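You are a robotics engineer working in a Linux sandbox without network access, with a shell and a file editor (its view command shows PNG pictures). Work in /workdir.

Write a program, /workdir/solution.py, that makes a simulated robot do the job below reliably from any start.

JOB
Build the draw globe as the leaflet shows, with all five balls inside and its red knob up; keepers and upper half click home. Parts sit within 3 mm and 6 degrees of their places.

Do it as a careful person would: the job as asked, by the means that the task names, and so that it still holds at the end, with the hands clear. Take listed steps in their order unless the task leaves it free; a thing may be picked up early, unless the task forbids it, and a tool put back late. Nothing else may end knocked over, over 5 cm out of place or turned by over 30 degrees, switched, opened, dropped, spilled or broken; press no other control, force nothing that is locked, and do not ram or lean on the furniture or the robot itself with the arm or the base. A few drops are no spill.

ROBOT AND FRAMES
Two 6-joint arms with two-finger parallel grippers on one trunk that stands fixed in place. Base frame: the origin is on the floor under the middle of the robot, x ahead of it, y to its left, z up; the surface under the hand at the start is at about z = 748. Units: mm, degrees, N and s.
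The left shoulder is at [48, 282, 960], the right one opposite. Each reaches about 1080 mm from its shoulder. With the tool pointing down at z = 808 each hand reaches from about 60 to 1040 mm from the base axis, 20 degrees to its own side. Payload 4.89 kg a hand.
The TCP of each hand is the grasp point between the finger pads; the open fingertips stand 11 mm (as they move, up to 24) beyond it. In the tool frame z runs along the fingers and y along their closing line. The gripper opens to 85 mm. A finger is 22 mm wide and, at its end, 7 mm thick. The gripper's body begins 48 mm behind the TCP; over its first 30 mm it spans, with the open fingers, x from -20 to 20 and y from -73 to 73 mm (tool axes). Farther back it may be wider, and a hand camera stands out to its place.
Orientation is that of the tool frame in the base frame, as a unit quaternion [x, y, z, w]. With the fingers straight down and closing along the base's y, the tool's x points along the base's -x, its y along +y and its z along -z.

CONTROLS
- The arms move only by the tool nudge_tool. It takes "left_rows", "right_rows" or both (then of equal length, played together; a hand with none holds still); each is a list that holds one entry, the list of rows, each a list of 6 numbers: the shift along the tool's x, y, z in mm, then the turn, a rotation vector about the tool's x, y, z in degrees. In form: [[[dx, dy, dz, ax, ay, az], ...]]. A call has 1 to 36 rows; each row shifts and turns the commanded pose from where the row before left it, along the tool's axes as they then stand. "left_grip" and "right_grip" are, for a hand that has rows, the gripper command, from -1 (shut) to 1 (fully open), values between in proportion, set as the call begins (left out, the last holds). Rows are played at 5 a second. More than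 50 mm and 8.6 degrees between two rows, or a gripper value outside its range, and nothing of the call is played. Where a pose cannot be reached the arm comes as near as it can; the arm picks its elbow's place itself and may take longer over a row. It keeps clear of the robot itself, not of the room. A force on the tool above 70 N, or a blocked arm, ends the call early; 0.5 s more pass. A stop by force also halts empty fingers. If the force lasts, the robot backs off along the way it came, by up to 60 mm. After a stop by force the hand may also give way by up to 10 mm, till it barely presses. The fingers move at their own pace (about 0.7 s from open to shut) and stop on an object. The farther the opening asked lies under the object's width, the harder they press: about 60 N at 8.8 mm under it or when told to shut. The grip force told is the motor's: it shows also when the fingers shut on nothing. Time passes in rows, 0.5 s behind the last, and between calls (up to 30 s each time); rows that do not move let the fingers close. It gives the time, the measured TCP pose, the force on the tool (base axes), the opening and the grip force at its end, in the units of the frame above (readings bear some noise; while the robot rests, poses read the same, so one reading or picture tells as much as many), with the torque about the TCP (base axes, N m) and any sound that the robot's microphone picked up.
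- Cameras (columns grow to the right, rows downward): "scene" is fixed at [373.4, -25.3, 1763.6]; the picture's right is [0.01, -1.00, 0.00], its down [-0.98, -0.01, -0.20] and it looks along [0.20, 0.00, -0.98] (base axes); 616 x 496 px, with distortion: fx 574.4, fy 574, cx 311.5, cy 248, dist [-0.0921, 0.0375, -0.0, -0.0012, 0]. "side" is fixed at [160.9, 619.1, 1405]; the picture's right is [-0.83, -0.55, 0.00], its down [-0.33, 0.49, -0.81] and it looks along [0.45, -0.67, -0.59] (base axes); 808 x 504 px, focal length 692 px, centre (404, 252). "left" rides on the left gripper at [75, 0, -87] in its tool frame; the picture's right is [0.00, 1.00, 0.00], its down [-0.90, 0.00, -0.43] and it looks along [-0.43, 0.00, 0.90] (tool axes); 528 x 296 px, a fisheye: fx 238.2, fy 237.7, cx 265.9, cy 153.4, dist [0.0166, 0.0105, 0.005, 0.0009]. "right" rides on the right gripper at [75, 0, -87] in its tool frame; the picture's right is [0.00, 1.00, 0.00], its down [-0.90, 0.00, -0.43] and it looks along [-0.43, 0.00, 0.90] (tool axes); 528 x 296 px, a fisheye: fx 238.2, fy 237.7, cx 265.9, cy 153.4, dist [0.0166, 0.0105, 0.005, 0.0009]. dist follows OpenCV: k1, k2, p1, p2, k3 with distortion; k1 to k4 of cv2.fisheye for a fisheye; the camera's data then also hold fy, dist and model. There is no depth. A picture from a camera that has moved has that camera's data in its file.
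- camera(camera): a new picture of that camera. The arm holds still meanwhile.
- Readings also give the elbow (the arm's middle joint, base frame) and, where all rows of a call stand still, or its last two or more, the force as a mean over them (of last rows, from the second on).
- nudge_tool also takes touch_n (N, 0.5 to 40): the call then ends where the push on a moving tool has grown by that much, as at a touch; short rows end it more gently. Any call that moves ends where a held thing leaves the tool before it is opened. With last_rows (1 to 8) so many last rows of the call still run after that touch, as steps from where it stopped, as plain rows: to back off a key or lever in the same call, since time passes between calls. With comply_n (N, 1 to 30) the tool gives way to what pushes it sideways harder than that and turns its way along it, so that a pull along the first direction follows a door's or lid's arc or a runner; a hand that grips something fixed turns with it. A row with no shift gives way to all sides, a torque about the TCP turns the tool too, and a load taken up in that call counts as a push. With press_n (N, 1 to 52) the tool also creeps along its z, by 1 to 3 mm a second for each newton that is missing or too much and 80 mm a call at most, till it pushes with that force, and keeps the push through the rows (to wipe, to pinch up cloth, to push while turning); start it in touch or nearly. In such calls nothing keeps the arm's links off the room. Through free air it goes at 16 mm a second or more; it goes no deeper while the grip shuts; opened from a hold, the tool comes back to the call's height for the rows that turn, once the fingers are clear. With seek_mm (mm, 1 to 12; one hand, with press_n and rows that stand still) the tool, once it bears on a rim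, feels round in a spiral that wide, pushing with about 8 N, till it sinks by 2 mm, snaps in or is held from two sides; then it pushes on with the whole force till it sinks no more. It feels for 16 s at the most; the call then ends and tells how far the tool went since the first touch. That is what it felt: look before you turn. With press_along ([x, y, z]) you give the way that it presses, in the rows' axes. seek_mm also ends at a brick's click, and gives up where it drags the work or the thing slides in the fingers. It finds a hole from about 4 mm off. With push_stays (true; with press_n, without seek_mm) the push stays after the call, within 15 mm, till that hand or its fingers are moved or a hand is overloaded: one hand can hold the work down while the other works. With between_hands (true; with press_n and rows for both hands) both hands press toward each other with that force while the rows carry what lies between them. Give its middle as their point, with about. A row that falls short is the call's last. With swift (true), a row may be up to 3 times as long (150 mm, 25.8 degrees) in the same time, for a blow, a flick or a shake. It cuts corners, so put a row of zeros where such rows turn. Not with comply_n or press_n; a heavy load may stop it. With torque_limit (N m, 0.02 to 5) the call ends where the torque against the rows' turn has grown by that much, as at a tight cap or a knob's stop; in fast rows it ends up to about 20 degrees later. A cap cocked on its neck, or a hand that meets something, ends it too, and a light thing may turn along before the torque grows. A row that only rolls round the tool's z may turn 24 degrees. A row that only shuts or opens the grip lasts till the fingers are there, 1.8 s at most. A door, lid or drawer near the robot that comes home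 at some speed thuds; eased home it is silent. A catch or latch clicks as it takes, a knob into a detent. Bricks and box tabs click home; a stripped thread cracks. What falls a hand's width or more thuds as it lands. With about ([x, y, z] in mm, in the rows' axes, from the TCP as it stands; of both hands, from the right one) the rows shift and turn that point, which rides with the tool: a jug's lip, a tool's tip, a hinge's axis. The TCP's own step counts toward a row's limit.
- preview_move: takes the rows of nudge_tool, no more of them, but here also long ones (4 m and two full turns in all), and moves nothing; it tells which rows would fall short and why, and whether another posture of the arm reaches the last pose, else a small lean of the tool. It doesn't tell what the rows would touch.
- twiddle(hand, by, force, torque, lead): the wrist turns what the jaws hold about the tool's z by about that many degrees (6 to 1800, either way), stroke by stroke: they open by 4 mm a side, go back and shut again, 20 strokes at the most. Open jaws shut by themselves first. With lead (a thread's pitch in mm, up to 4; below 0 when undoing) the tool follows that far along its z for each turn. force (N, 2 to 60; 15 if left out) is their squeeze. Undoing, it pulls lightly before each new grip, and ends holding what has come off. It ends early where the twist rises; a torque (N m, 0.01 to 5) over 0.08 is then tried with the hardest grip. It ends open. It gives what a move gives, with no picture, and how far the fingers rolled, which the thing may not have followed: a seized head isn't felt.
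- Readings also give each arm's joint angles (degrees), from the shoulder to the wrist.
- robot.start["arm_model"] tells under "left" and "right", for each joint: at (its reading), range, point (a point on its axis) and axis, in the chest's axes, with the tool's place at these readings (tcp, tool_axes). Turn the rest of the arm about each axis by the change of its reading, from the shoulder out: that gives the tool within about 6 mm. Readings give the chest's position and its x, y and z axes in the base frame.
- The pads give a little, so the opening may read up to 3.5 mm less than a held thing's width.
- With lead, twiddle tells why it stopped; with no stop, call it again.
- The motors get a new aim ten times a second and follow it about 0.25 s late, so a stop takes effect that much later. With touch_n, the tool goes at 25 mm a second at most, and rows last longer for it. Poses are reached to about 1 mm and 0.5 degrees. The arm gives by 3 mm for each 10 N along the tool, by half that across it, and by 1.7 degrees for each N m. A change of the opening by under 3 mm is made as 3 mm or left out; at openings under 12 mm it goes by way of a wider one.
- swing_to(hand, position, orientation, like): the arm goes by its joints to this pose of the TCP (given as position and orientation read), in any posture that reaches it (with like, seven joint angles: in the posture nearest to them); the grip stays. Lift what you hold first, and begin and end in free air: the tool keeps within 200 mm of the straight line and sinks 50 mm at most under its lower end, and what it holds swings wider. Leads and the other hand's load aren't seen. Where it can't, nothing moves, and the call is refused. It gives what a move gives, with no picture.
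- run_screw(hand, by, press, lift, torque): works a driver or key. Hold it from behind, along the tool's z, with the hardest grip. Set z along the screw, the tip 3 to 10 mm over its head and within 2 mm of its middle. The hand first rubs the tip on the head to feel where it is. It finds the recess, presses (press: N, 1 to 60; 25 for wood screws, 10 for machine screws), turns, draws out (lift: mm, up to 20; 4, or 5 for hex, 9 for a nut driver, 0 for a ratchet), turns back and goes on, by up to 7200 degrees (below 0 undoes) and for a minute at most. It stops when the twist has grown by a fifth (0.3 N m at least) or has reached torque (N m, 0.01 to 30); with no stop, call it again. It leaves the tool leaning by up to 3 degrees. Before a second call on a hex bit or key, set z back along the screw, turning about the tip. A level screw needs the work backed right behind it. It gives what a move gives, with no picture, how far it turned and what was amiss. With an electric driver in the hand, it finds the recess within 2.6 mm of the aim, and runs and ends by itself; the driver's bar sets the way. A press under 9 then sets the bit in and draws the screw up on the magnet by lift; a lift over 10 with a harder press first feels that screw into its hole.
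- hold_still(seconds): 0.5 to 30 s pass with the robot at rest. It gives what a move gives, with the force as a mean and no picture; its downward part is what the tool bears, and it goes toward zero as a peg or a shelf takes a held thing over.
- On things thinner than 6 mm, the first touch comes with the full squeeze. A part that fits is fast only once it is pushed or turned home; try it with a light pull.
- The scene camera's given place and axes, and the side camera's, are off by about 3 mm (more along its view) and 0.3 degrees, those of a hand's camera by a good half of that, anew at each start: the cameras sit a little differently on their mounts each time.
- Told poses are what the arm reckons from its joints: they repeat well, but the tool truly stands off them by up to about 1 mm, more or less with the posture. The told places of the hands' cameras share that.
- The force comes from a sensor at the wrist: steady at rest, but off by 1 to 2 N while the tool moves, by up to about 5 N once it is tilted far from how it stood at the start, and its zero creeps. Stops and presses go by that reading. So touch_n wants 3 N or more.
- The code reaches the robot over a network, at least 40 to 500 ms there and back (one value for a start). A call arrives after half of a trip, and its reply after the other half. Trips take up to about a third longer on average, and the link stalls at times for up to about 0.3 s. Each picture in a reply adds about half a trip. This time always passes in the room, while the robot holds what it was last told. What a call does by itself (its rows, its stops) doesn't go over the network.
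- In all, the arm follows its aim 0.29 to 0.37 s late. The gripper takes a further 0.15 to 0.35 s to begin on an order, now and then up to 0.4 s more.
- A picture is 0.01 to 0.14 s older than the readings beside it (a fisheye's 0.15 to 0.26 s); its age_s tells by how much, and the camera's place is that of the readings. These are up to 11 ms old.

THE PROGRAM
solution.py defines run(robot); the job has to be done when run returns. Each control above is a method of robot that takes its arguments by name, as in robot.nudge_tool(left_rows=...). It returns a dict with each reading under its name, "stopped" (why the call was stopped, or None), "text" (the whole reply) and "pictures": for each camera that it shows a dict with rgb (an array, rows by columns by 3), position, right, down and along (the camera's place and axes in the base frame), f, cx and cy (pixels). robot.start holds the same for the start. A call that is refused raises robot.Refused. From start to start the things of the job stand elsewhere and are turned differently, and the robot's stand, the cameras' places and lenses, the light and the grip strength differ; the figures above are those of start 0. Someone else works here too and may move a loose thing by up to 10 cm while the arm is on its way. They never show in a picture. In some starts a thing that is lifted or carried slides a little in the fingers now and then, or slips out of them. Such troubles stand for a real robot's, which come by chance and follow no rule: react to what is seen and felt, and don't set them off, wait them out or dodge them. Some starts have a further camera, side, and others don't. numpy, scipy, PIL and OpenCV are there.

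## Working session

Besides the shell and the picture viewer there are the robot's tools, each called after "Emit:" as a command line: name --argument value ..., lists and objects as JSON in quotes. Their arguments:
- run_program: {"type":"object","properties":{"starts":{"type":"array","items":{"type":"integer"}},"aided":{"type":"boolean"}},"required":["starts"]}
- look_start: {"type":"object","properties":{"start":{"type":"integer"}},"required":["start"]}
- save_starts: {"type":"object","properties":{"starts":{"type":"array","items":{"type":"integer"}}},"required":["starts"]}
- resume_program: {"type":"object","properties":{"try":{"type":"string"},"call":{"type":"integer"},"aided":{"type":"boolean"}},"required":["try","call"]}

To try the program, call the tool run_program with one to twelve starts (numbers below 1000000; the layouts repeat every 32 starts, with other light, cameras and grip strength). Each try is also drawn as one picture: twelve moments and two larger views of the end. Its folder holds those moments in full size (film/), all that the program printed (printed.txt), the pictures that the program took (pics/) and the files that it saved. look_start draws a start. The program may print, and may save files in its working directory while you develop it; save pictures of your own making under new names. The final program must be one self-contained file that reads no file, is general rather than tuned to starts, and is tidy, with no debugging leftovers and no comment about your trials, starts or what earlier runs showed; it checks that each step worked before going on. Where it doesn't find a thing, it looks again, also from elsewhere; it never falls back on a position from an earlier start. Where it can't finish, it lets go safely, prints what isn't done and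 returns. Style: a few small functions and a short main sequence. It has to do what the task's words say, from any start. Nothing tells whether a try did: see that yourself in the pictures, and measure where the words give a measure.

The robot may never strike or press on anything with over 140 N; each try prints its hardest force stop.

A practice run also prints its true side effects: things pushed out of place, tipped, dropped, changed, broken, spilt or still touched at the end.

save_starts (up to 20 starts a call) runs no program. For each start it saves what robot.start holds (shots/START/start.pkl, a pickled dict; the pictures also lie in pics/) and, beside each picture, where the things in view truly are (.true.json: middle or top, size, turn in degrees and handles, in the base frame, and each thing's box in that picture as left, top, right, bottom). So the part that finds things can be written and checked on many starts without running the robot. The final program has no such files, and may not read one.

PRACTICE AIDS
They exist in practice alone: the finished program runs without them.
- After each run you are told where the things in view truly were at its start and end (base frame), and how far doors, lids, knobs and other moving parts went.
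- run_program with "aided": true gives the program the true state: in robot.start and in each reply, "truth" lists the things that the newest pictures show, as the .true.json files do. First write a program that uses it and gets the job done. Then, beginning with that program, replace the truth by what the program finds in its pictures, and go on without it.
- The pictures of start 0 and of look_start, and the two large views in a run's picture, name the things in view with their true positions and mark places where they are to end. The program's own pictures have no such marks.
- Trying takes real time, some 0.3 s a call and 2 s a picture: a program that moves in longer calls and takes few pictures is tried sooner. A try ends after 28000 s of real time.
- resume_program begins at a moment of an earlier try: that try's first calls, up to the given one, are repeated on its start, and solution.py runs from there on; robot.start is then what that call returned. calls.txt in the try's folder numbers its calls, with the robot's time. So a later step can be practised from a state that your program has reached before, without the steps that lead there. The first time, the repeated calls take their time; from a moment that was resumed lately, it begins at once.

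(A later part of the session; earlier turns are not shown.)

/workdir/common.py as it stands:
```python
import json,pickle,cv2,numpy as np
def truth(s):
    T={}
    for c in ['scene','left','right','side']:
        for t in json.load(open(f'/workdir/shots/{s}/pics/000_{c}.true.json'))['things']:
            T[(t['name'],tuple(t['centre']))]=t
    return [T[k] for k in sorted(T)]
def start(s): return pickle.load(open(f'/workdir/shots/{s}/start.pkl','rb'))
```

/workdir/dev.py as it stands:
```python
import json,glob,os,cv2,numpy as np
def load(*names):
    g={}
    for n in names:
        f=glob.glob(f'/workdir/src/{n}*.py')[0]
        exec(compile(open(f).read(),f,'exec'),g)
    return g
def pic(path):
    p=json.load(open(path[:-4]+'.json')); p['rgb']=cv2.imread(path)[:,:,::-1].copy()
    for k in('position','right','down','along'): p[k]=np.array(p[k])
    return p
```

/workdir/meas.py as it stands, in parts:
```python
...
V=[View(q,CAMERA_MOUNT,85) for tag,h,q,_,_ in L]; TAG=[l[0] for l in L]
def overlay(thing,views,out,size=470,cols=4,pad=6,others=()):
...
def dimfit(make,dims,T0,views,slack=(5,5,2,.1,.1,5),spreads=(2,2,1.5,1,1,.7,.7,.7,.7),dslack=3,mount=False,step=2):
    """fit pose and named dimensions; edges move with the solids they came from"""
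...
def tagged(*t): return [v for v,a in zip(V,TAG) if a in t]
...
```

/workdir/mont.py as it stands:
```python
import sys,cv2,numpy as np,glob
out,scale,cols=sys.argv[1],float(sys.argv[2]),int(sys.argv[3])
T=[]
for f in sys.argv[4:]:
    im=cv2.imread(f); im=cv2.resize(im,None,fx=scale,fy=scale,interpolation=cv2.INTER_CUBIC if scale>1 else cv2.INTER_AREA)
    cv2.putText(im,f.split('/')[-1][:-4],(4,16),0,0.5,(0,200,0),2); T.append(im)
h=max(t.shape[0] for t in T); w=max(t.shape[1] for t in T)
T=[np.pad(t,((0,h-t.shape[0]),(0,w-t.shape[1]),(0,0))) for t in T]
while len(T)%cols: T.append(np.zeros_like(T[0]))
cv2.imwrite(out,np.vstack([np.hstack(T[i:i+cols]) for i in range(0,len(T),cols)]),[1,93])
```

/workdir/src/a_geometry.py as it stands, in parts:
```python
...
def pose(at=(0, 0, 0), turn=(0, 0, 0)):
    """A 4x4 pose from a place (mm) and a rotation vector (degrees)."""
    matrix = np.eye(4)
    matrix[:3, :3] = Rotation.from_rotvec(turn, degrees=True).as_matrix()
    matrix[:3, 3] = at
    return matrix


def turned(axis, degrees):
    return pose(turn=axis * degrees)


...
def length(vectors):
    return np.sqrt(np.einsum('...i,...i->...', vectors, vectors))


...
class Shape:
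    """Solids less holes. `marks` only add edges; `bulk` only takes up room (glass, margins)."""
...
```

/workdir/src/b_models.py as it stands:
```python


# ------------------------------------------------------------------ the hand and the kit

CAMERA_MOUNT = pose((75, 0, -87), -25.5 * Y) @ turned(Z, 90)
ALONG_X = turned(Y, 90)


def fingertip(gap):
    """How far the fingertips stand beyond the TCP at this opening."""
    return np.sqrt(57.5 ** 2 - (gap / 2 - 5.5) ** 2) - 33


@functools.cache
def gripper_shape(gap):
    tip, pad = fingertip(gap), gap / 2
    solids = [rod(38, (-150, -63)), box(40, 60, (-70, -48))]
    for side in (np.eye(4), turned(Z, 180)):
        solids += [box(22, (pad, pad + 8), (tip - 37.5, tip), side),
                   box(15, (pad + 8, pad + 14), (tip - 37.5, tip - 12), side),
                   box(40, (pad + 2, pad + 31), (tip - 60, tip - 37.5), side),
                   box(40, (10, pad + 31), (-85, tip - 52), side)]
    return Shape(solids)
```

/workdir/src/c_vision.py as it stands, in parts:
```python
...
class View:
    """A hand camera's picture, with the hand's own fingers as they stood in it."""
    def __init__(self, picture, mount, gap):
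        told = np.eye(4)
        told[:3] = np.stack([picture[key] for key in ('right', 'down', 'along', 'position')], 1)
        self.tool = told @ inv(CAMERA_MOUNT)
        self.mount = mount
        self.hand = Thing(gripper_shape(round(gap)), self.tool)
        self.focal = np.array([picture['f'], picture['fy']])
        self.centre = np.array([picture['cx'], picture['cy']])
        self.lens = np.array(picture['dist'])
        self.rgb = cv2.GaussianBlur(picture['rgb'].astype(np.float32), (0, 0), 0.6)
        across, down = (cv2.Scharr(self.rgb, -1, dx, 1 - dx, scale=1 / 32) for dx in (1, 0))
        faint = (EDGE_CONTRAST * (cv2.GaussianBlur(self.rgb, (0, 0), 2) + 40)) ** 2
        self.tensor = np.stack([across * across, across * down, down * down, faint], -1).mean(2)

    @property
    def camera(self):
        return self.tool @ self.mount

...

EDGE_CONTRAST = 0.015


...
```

View /workdir/v/a.jpg

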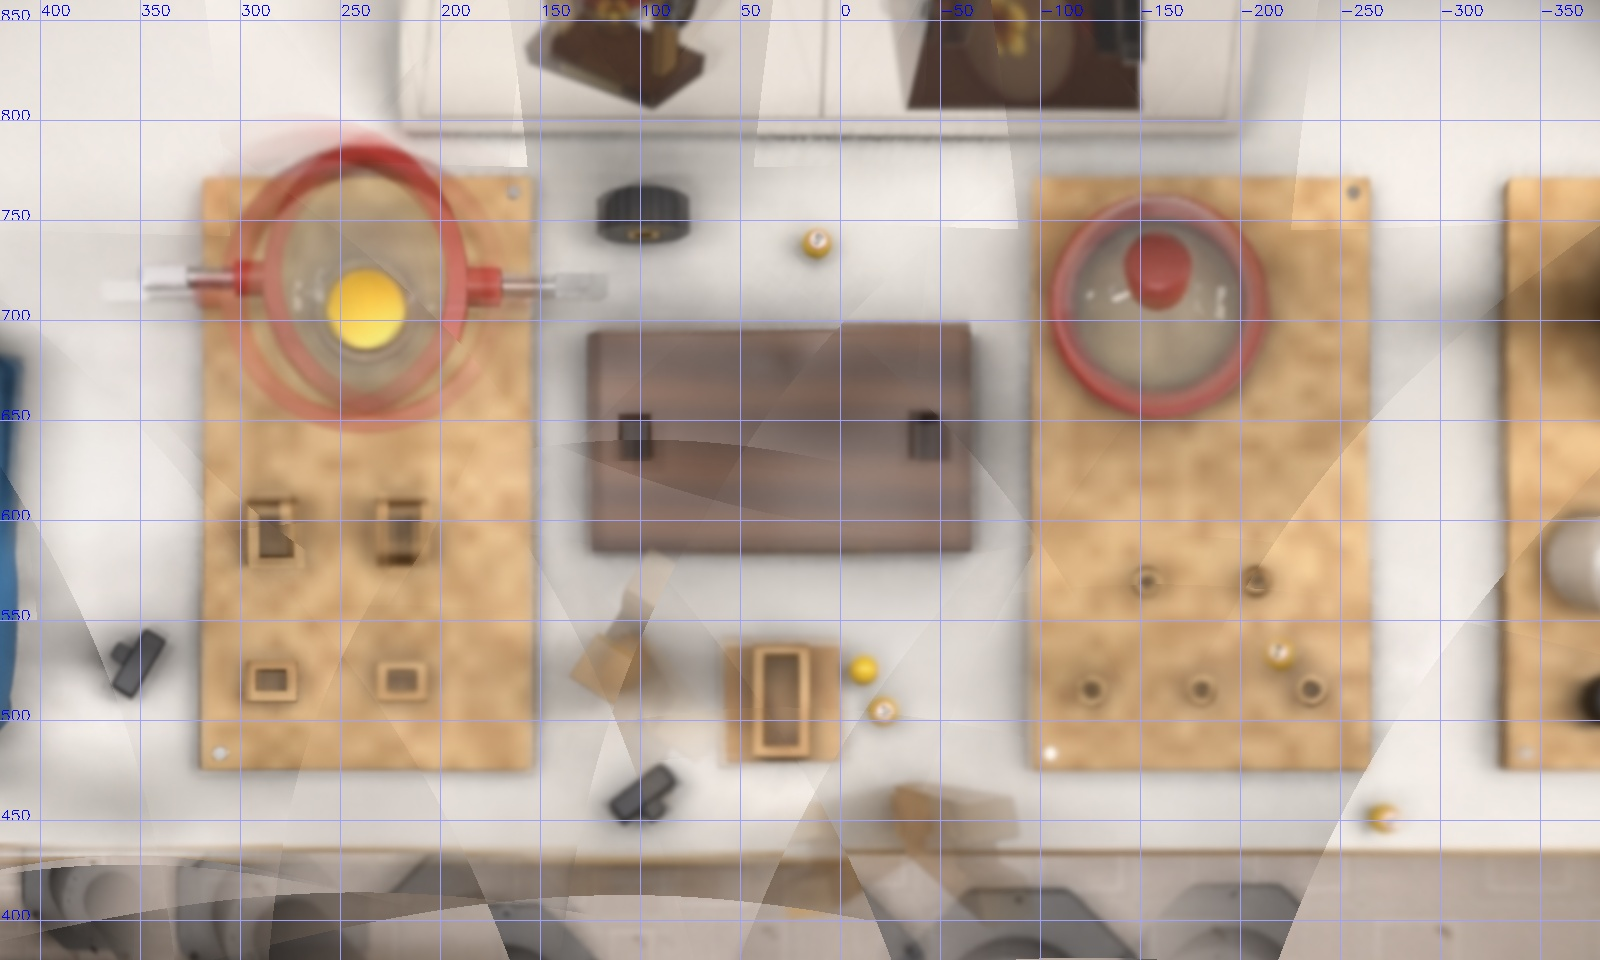

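```bash
cd /workdir; python3 - <<'E'
s=open('src/c_vision.py').read()
s=s.replace("""        self.rgb = cv2.GaussianBlur(picture['rgb'].astype(np.float32), (0, 0), 0.6)
        across, down = (cv2.Scharr(self.rgb, -1, dx, 1 - dx, scale=1 / 32) for dx in (1, 0))
        faint = (EDGE_CONTRAST * (cv2.GaussianBlur(self.rgb, (0, 0), 2) + 40)) ** 2
""","""        self.rgb = cv2.GaussianBlur(picture['rgb'].astype(np.float32), (0, 0), 0.6)
        light = cv2.GaussianBlur((picture['rgb'].astype(np.float32) / 255 + 0.15) ** GAMMA, (0, 0), 0.6)
        across, down = (cv2.Scharr(light, -1, dx, 1 - dx, scale=1 / 32) for dx in (1, 0))
        faint = (EDGE_CONTRAST * GAMMA * cv2.GaussianBlur(light, (0, 0), 2)) ** 2
""").replace("EDGE_CONTRAST = 0.015","EDGE_CONTRAST = 0.015\nGAMMA = 1.0")
open('src/c_vision.py','w').write(s)
E
cat >> meas.py <<'E'
def bench(x0=-165,x1=132,a0=123,a1=289,b0=-295,b1=-126,th=8,ux=-46,uy0=190,uy1=255,uw=25,ul=33,uh=14,kx=-120,kw=25,kl=20,kh=8,hx=-132,hp=57,hq=57,ht=4,hw=27,hl=54,hh=16,wall=4):
    S=[box((x0,x1),(a0,a1),(0,th)),box((x0,x1),(b0,b1),(0,th)),box(hq,hp,(0,ht),pose((hx,0,0)))];H=[]
    for (x,y,w,l,z0,z1) in [(ux,uy0,uw,ul,th,th+uh),(ux,uy1,uw,ul,th,th+uh),(kx,uy0,kw,kl,th,th+kh),(kx,uy1,kw,kl,th,th+kh),(hx,0,hw,hl,ht,hh)]:
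        S.append(box(l,w,(z0,z1),pose((x,y,0)))); H.append(box(l-2*wall,w-2*wall,(z0,z1),pose((x,y,0))))
    return Shape(S,H,step=4)
def upright(t=14,w=34,h=118,tw=22,tl=16,sw=10,sd=18): return Shape([box(t,w,(tl,h)),box(t,tw,(0,tl))],[box(t,sw,(h-sd,h))],step=2)
def keeper(t=16,w=34,h=12,tw=9,tt=13,tl=9): return Shape([box(t,w,(0,h)),box(tt,tw,(-tl,0))],step=1.5)
def wheel(r=21.5,t=16,b=15,s=9): return Shape([rod(r,t,ALONG_X)],[box(t,s,s)],marks=[box(t,b,b)],step=1.5)
def lower(ro=54,ri=47,top=7,bot=-7,hr=7,hx=66,ar=4,sx=82,sq=9,end=100,dr=16,dz=-46):
    return Shape([rod(ro,(bot,top)),rod(hr,2*hx,ALONG_X),rod(ar,2*sx,ALONG_X),box((sx,end),sq,sq),box((-end,-sx),sq,sq)],[rod(ri,(bot,top))],marks=[rod(dr,(dz-.01,dz))],step=3)
def upper(ro=54,ri=46,z0=6,z1=11,sr=46,si=43,kr=11,k0=56,k1=75):
    return Shape([rod(ro,(z0,z1)),rod(kr,(k0,k1)),rod(sr,(0,z0))],[rod(si,(0,z1))],step=3)
E
python3 - <<'E'
exec(open('/workdir/meas.py').read())
G=View.__init__.__globals__
for g in(1,1.6,2.2):
    G['GAMMA']=g; V[:]=[View(q,CAMERA_MOUNT,85) for tag,h,q,_,_ in L]
    b=dimfit(bench,dict(x0=-165,x1=132,a0=123,a1=289,b0=-295,b1=-126,th=8,ux=-46,uy0=190,uy1=255,uw=25,ul=33,uh=14,kx=-120,kw=25,kl=20,kh=8,hx=-132,hp=57,hq=57,ht=4,hw=27,hl=54,hh=16,wall=4),pose((639.5,29.4,740)),V,mount=True,spreads=(2,1.5,1,1,.7),slack=(.01,.01,.01,.001,.001,5))
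    t=dimfit(base,dict(mx=73,mw=14,ml=22,l=190,w=110,h=24,md=16),pose((639.5,29.4,740),-90*Z),V,spreads=(1,1,.7,.7,.7),slack=(5,5,.01,.001,.001,5))
E
```

```text
pose [639.5   29.38 740.01] [0.   0.   0.01] score 0.57 {'x0': -165.0, 'x1': 134.4, 'a0': 125.2, 'a1': 289.5, 'b0': -294.7, 'b1': -125.4, 'th': 7.0, 'ux': -44.9, 'uy0': 189.9, 'uy1': 254.9, 'uw': 25.0, 'ul': 32.9, 'uh': 17.9, 'kx': -119.9, 'kw': 24.3, 'kl': 19.8, 'kh': 8.1, 'hx': -129.9, 'hp': 59.9, 'hq': 60.3, 'ht': 3.4, 'hw': 27.3, 'hl': 55.0, 'hh': 15.1, 'wall': 4.7}
mount [-0.27 -0.15  1.06] [-0.35  0.12  0.01]
pose [639.47  29.35 740.01] [ -0.     0.   -89.99] score 0.71 {'mx': 72.9, 'mw': 14.1, 'ml': 22.6, 'l': 189.4, 'w': 109.4, 'h': 23.0, 'md': 16.9}
pose [639.5   29.39 740.  ] [0.   0.   0.02] score 0.57 {'x0': -165.0, 'x1': 134.5, 'a0': 125.3, 'a1': 289.5, 'b0': -294.7, 'b1': -125.4, 'th': 7.2, 'ux': -44.9, 'uy0': 189.9, 'uy1': 254.9, 'uw': 25.0, 'ul': 33.0, 'uh': 17.9, 'kx': -119.9, 'kw': 24.3, 'kl': 19.8, 'kh': 8.1, 'hx': -129.9, 'hp': 60.1, 'hq': 60.5, 'ht': 3.4, 'hw': 27.2, 'hl': 55.0, 'hh': 15.4, 'wall': 4.6}
mount [-0.32 -0.15  0.89] [-0.34  0.12  0.01]
pose [639.47  29.35 740.  ] [ -0.     0.   -89.99] score 0.71 {'mx': 72.9, 'mw': 14.5, 'ml': 23.1, 'l': 189.5, 'w': 109.6, 'h': 23.3, 'md': 17.7}
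pose [639.5   29.39 740.  ] [0.   0.   0.02] score 0.56 {'x0': -165.1, 'x1': 134.5, 'a0': 125.3, 'a1': 289.5, 'b0': -294.8, 'b1': -125.4, 'th': 7.5, 'ux': -44.9, 'uy0': 189.9, 'uy1': 254.9, 'uw': 25.1, 'ul': 33.1, 'uh': 18.0, 'kx': -119.9, 'kw': 24.4, 'kl': 19.9, 'kh': 8.1, 'hx': -129.9, 'hp': 60.3, 'hq': 60.6, 'ht': 3.5, 'hw': 27.2, 'hl': 55.0, 'hh': 15.7, 'wall': 4.5}
mount [-0.36 -0.14  0.71] [-0.33  0.12  0.01]
pose [639.47  29.35 739.99] [ -0.     0.   -89.99] score 0.7 {'mx': 72.9, 'mw': 14.9, 'ml': 23.5, 'l': 189.6, 'w': 109.7, 'h': 23.5, 'md': 18.4}
```

```bash
cd /workdir; sed -i 's/GAMMA = 1.0/GAMMA = 2.2/; s/255 + 0.15/255 + 0.1/' src/c_vision.py; python3 - <<'E'
exec(open('/workdir/meas.py').read())
m=CAMERA_MOUNT@pose((0,0,0),(-.33,.12,.01)); m[:3,3]+=[-.36,-.14,.6]
for v in V: v.mount=m
ims=[]
near=lambda p,d:[v for v in V if length(v.camera[:3,3]-p)<d]
vs=near([529,109,800],300)
t=dimfit(upright,dict(t=14,w=34,h=118,tw=22,tl=16,sw=10,sd=18),pose((528.5,108.4,740),58*Z),vs,slack=(5,5,.01,.3,.3,5)); ims.append(overlay(t,tagged('upright')[:3]+tagged('upright')[4:],None))
t=dimfit(keeper,dict(t=16,w=34,h=12,tw=9,tt=13,tl=9),pose((530.5,354.4,748),59*Z)@turned(Y,-90)@pose((0,0,-1.5)),tagged('keeper'),slack=(5,5,.01,.3,.3,8),spreads=(3,3,2,2,1,1,.7,.7,.7)); ims.append(overlay(t,tagged('keeper')[:4],None))
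t=dimfit(wheel,dict(r=21.5,t=16,b=15,s=9),pose((748.5,98.4,761.3),1*Z),tagged('wheel','base'),slack=(5,5,1,3,.3,8)); ims.append(overlay(t,tagged('wheel'),None))
t=dimfit(lower,dict(ro=54,ri=47,top=7,bot=-7,hr=7,hx=66,ar=4,sx=82,sq=9,end=100,dr=16,dz=-46),pose((704.5,237.4,804),-90*Z),tagged('lower','tray'),slack=(5,5,5,3,3,8),spreads=(3,3,2,2,1,1,.7,.7,.7)); ims.append(overlay(t,tagged('lower'),None))
t=dimfit(upper,dict(ro=54,ri=46,z0=6,z1=11,sr=46,si=43,kr=11,k0=56,k1=75),pose((705.5,-158.6,748)),tagged('upper','tray2'),slack=(5,5,.01,.1,.1,.01),spreads=(3,3,2,2,1,1,.7,.7,.7)); ims.append(overlay(t,tagged('upper'),None))
cv2.imwrite('v/a.jpg',np.vstack(ims[:3])); cv2.imwrite('v/b.jpg',np.vstack(ims[3:]))
E
```

```text
pose [528.92 108.76 740.01] [5.000e-02 9.000e-02 5.757e+01] score 0.56 {'t': 13.8, 'w': 33.9, 'h': 117.3, 'tw': 22.1, 'tl': 17.7, 'sw': 10.4, 'sd': 18.6}
pose [531.43 355.84 747.99] [ 46.75 -82.05  46.09] score 0.56 {'t': 15.3, 'w': 33.2, 'h': 12.0, 'tw': 8.8, 'tt': 13.0, 'tl': 8.1}
pose [748.34  98.45 761.12] [-0.54  0.24  0.67] score 0.64 {'r': 21.7, 't': 15.3, 'b': 15.8, 's': 15.5}
pose [704.57 237.24 803.66] [ -0.31   0.27 -90.04] score 0.65 {'ro': 53.9, 'ri': 47.1, 'top': 6.8, 'bot': -6.4, 'hr': 6.7, 'hx': 64.2, 'ar': 1.1, 'sx': 82.5, 'sq': 7.7, 'end': 99.7, 'dr': 18.8, 'dz': -44.4}
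pose [ 705.16 -158.89  747.99] [-0.12  0.16  0.  ] score 0.52 {'ro': 53.8, 'ri': 46.0, 'z0': 11.8, 'z1': 11.9, 'sr': 42.9, 'si': 42.8, 'kr': 11.9, 'k0': 54.8, 'k1': 71.9}
```

View /workdir/v/a.jpg

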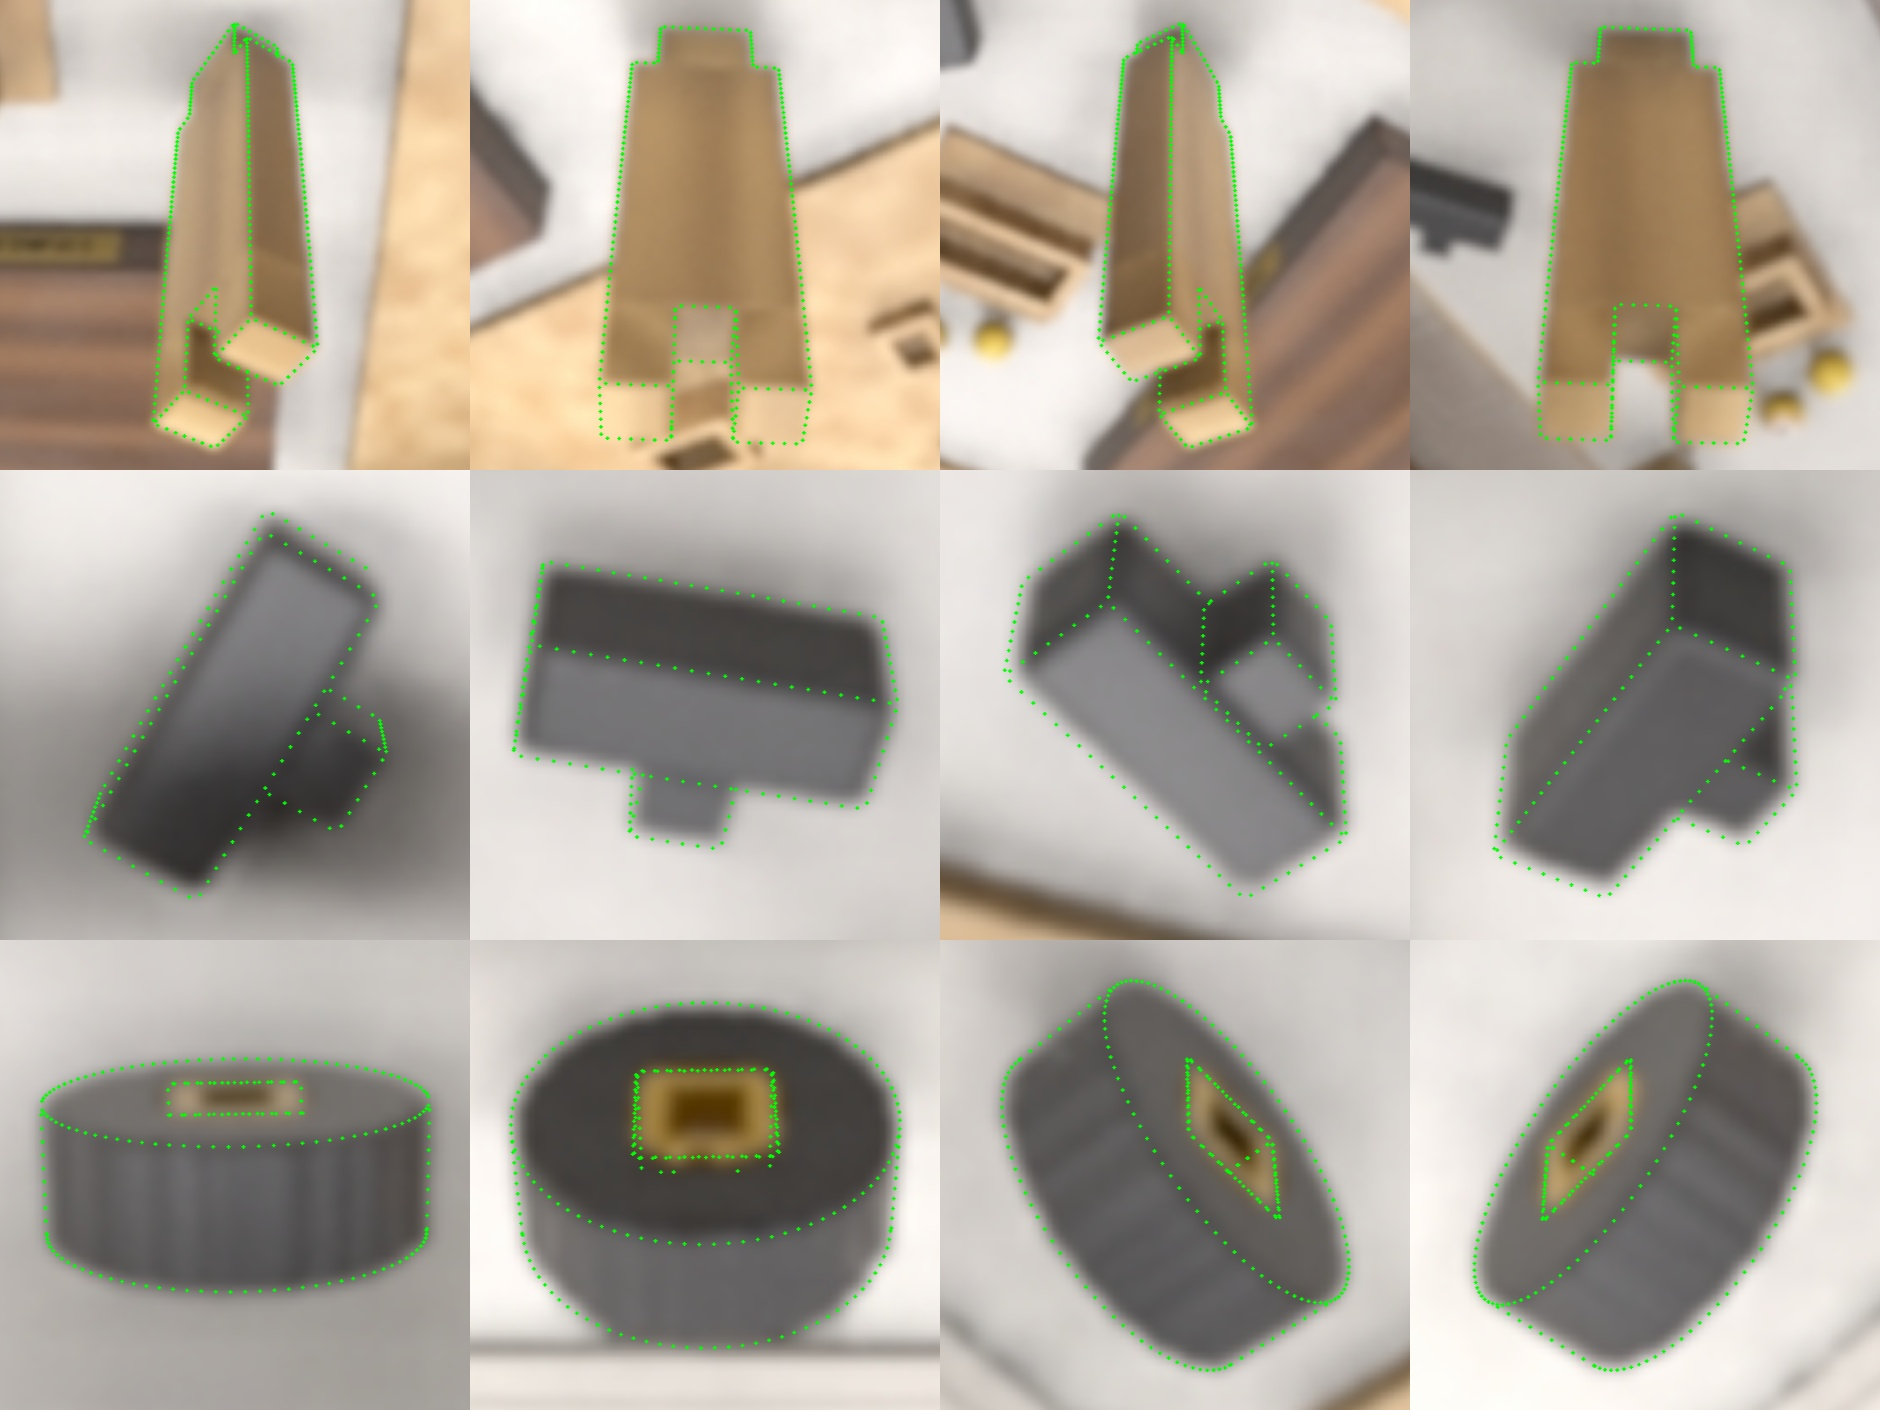

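View /workdir/v/b.jpg

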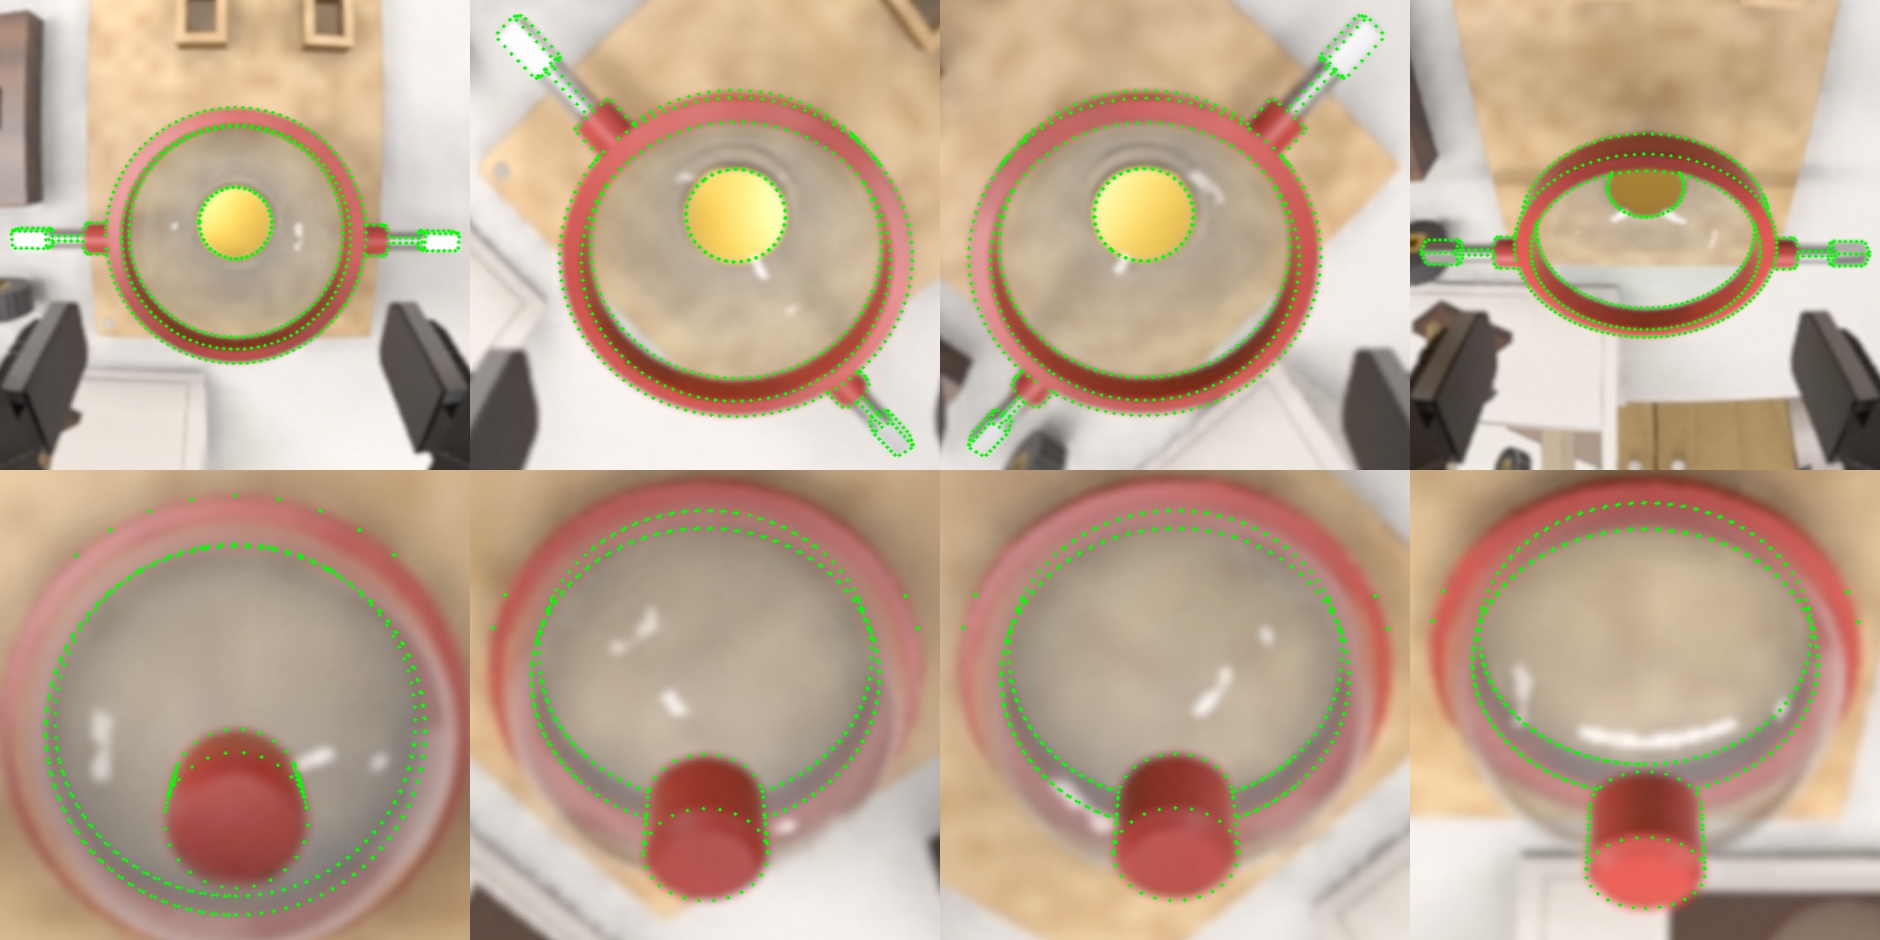

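```bash
cd /workdir
python3 - <<'E'
from common import *
p=start(0)['pictures']['side']
for u,v in((30+35/3,50+308/3),(30+740/3,50+2/3),(30+975/3,50+495/3),(30+400/3,50+915/3),(30+152/3,50+765/3)):
    d=p['along']+p['right']*(u-p['cx'])/p['f']+p['down']*(v-p['cy'])/p['f']
    print([np.round(p['position']+d*(z-p['position'][2])/d[2]) for z in(740,1005)])
E
python3 mont.py v/a.jpg 0.8 3 shots/14/pics/000_scene.png shots/14/pics/000_side.png shots/16/pics/000_side.png shots/26/pics/000_scene.png shots/10/pics/000_side.png shots/13/pics/000_side.png; for c in scene side; do python3 - <<E
import json,cv2
for t in json.load(open('/workdir/shots/24/pics/000_$c.true.json'))['things']:
    if 'ball' in t['name']: print(t['centre'],t.get('box'))
E
done
```

```text
[array([1460.,  -14.,  740.]), array([ 942.,  238., 1005.])]
[array([1456., -710.,  740.]), array([ 940., -181., 1005.])]
[array([ 795., -180.,  740.]), array([ 542.,  138., 1005.])]
[array([803., 239., 740.]), array([ 547.,  391., 1005.])]
[array([986., 237., 740.]), array([ 657.,  389., 1005.])]
[520.0, 129.0, 751.0] [314, 270, 322, 278]
[449.0, 117.0, 747.0] [353, 283, 361, 291]
[555.0, -61.0, 755.0] [344, 177, 352, 186]
[503.0, -71.0, 755.0] [371, 185, 379, 192]
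[522.0, 189.0, 747.0] [297, 299, 306, 307]
[520.0, 129.0, 751.0] [380, 257, 388, 265]
[449.0, 117.0, 747.0] [342, 243, 351, 252]
[555.0, -61.0, 755.0] [327, 356, 337, 366]
[503.0, -71.0, 755.0] [296, 343, 306, 353]
[522.0, 189.0, 747.0] [401, 234, 409, 242]
```

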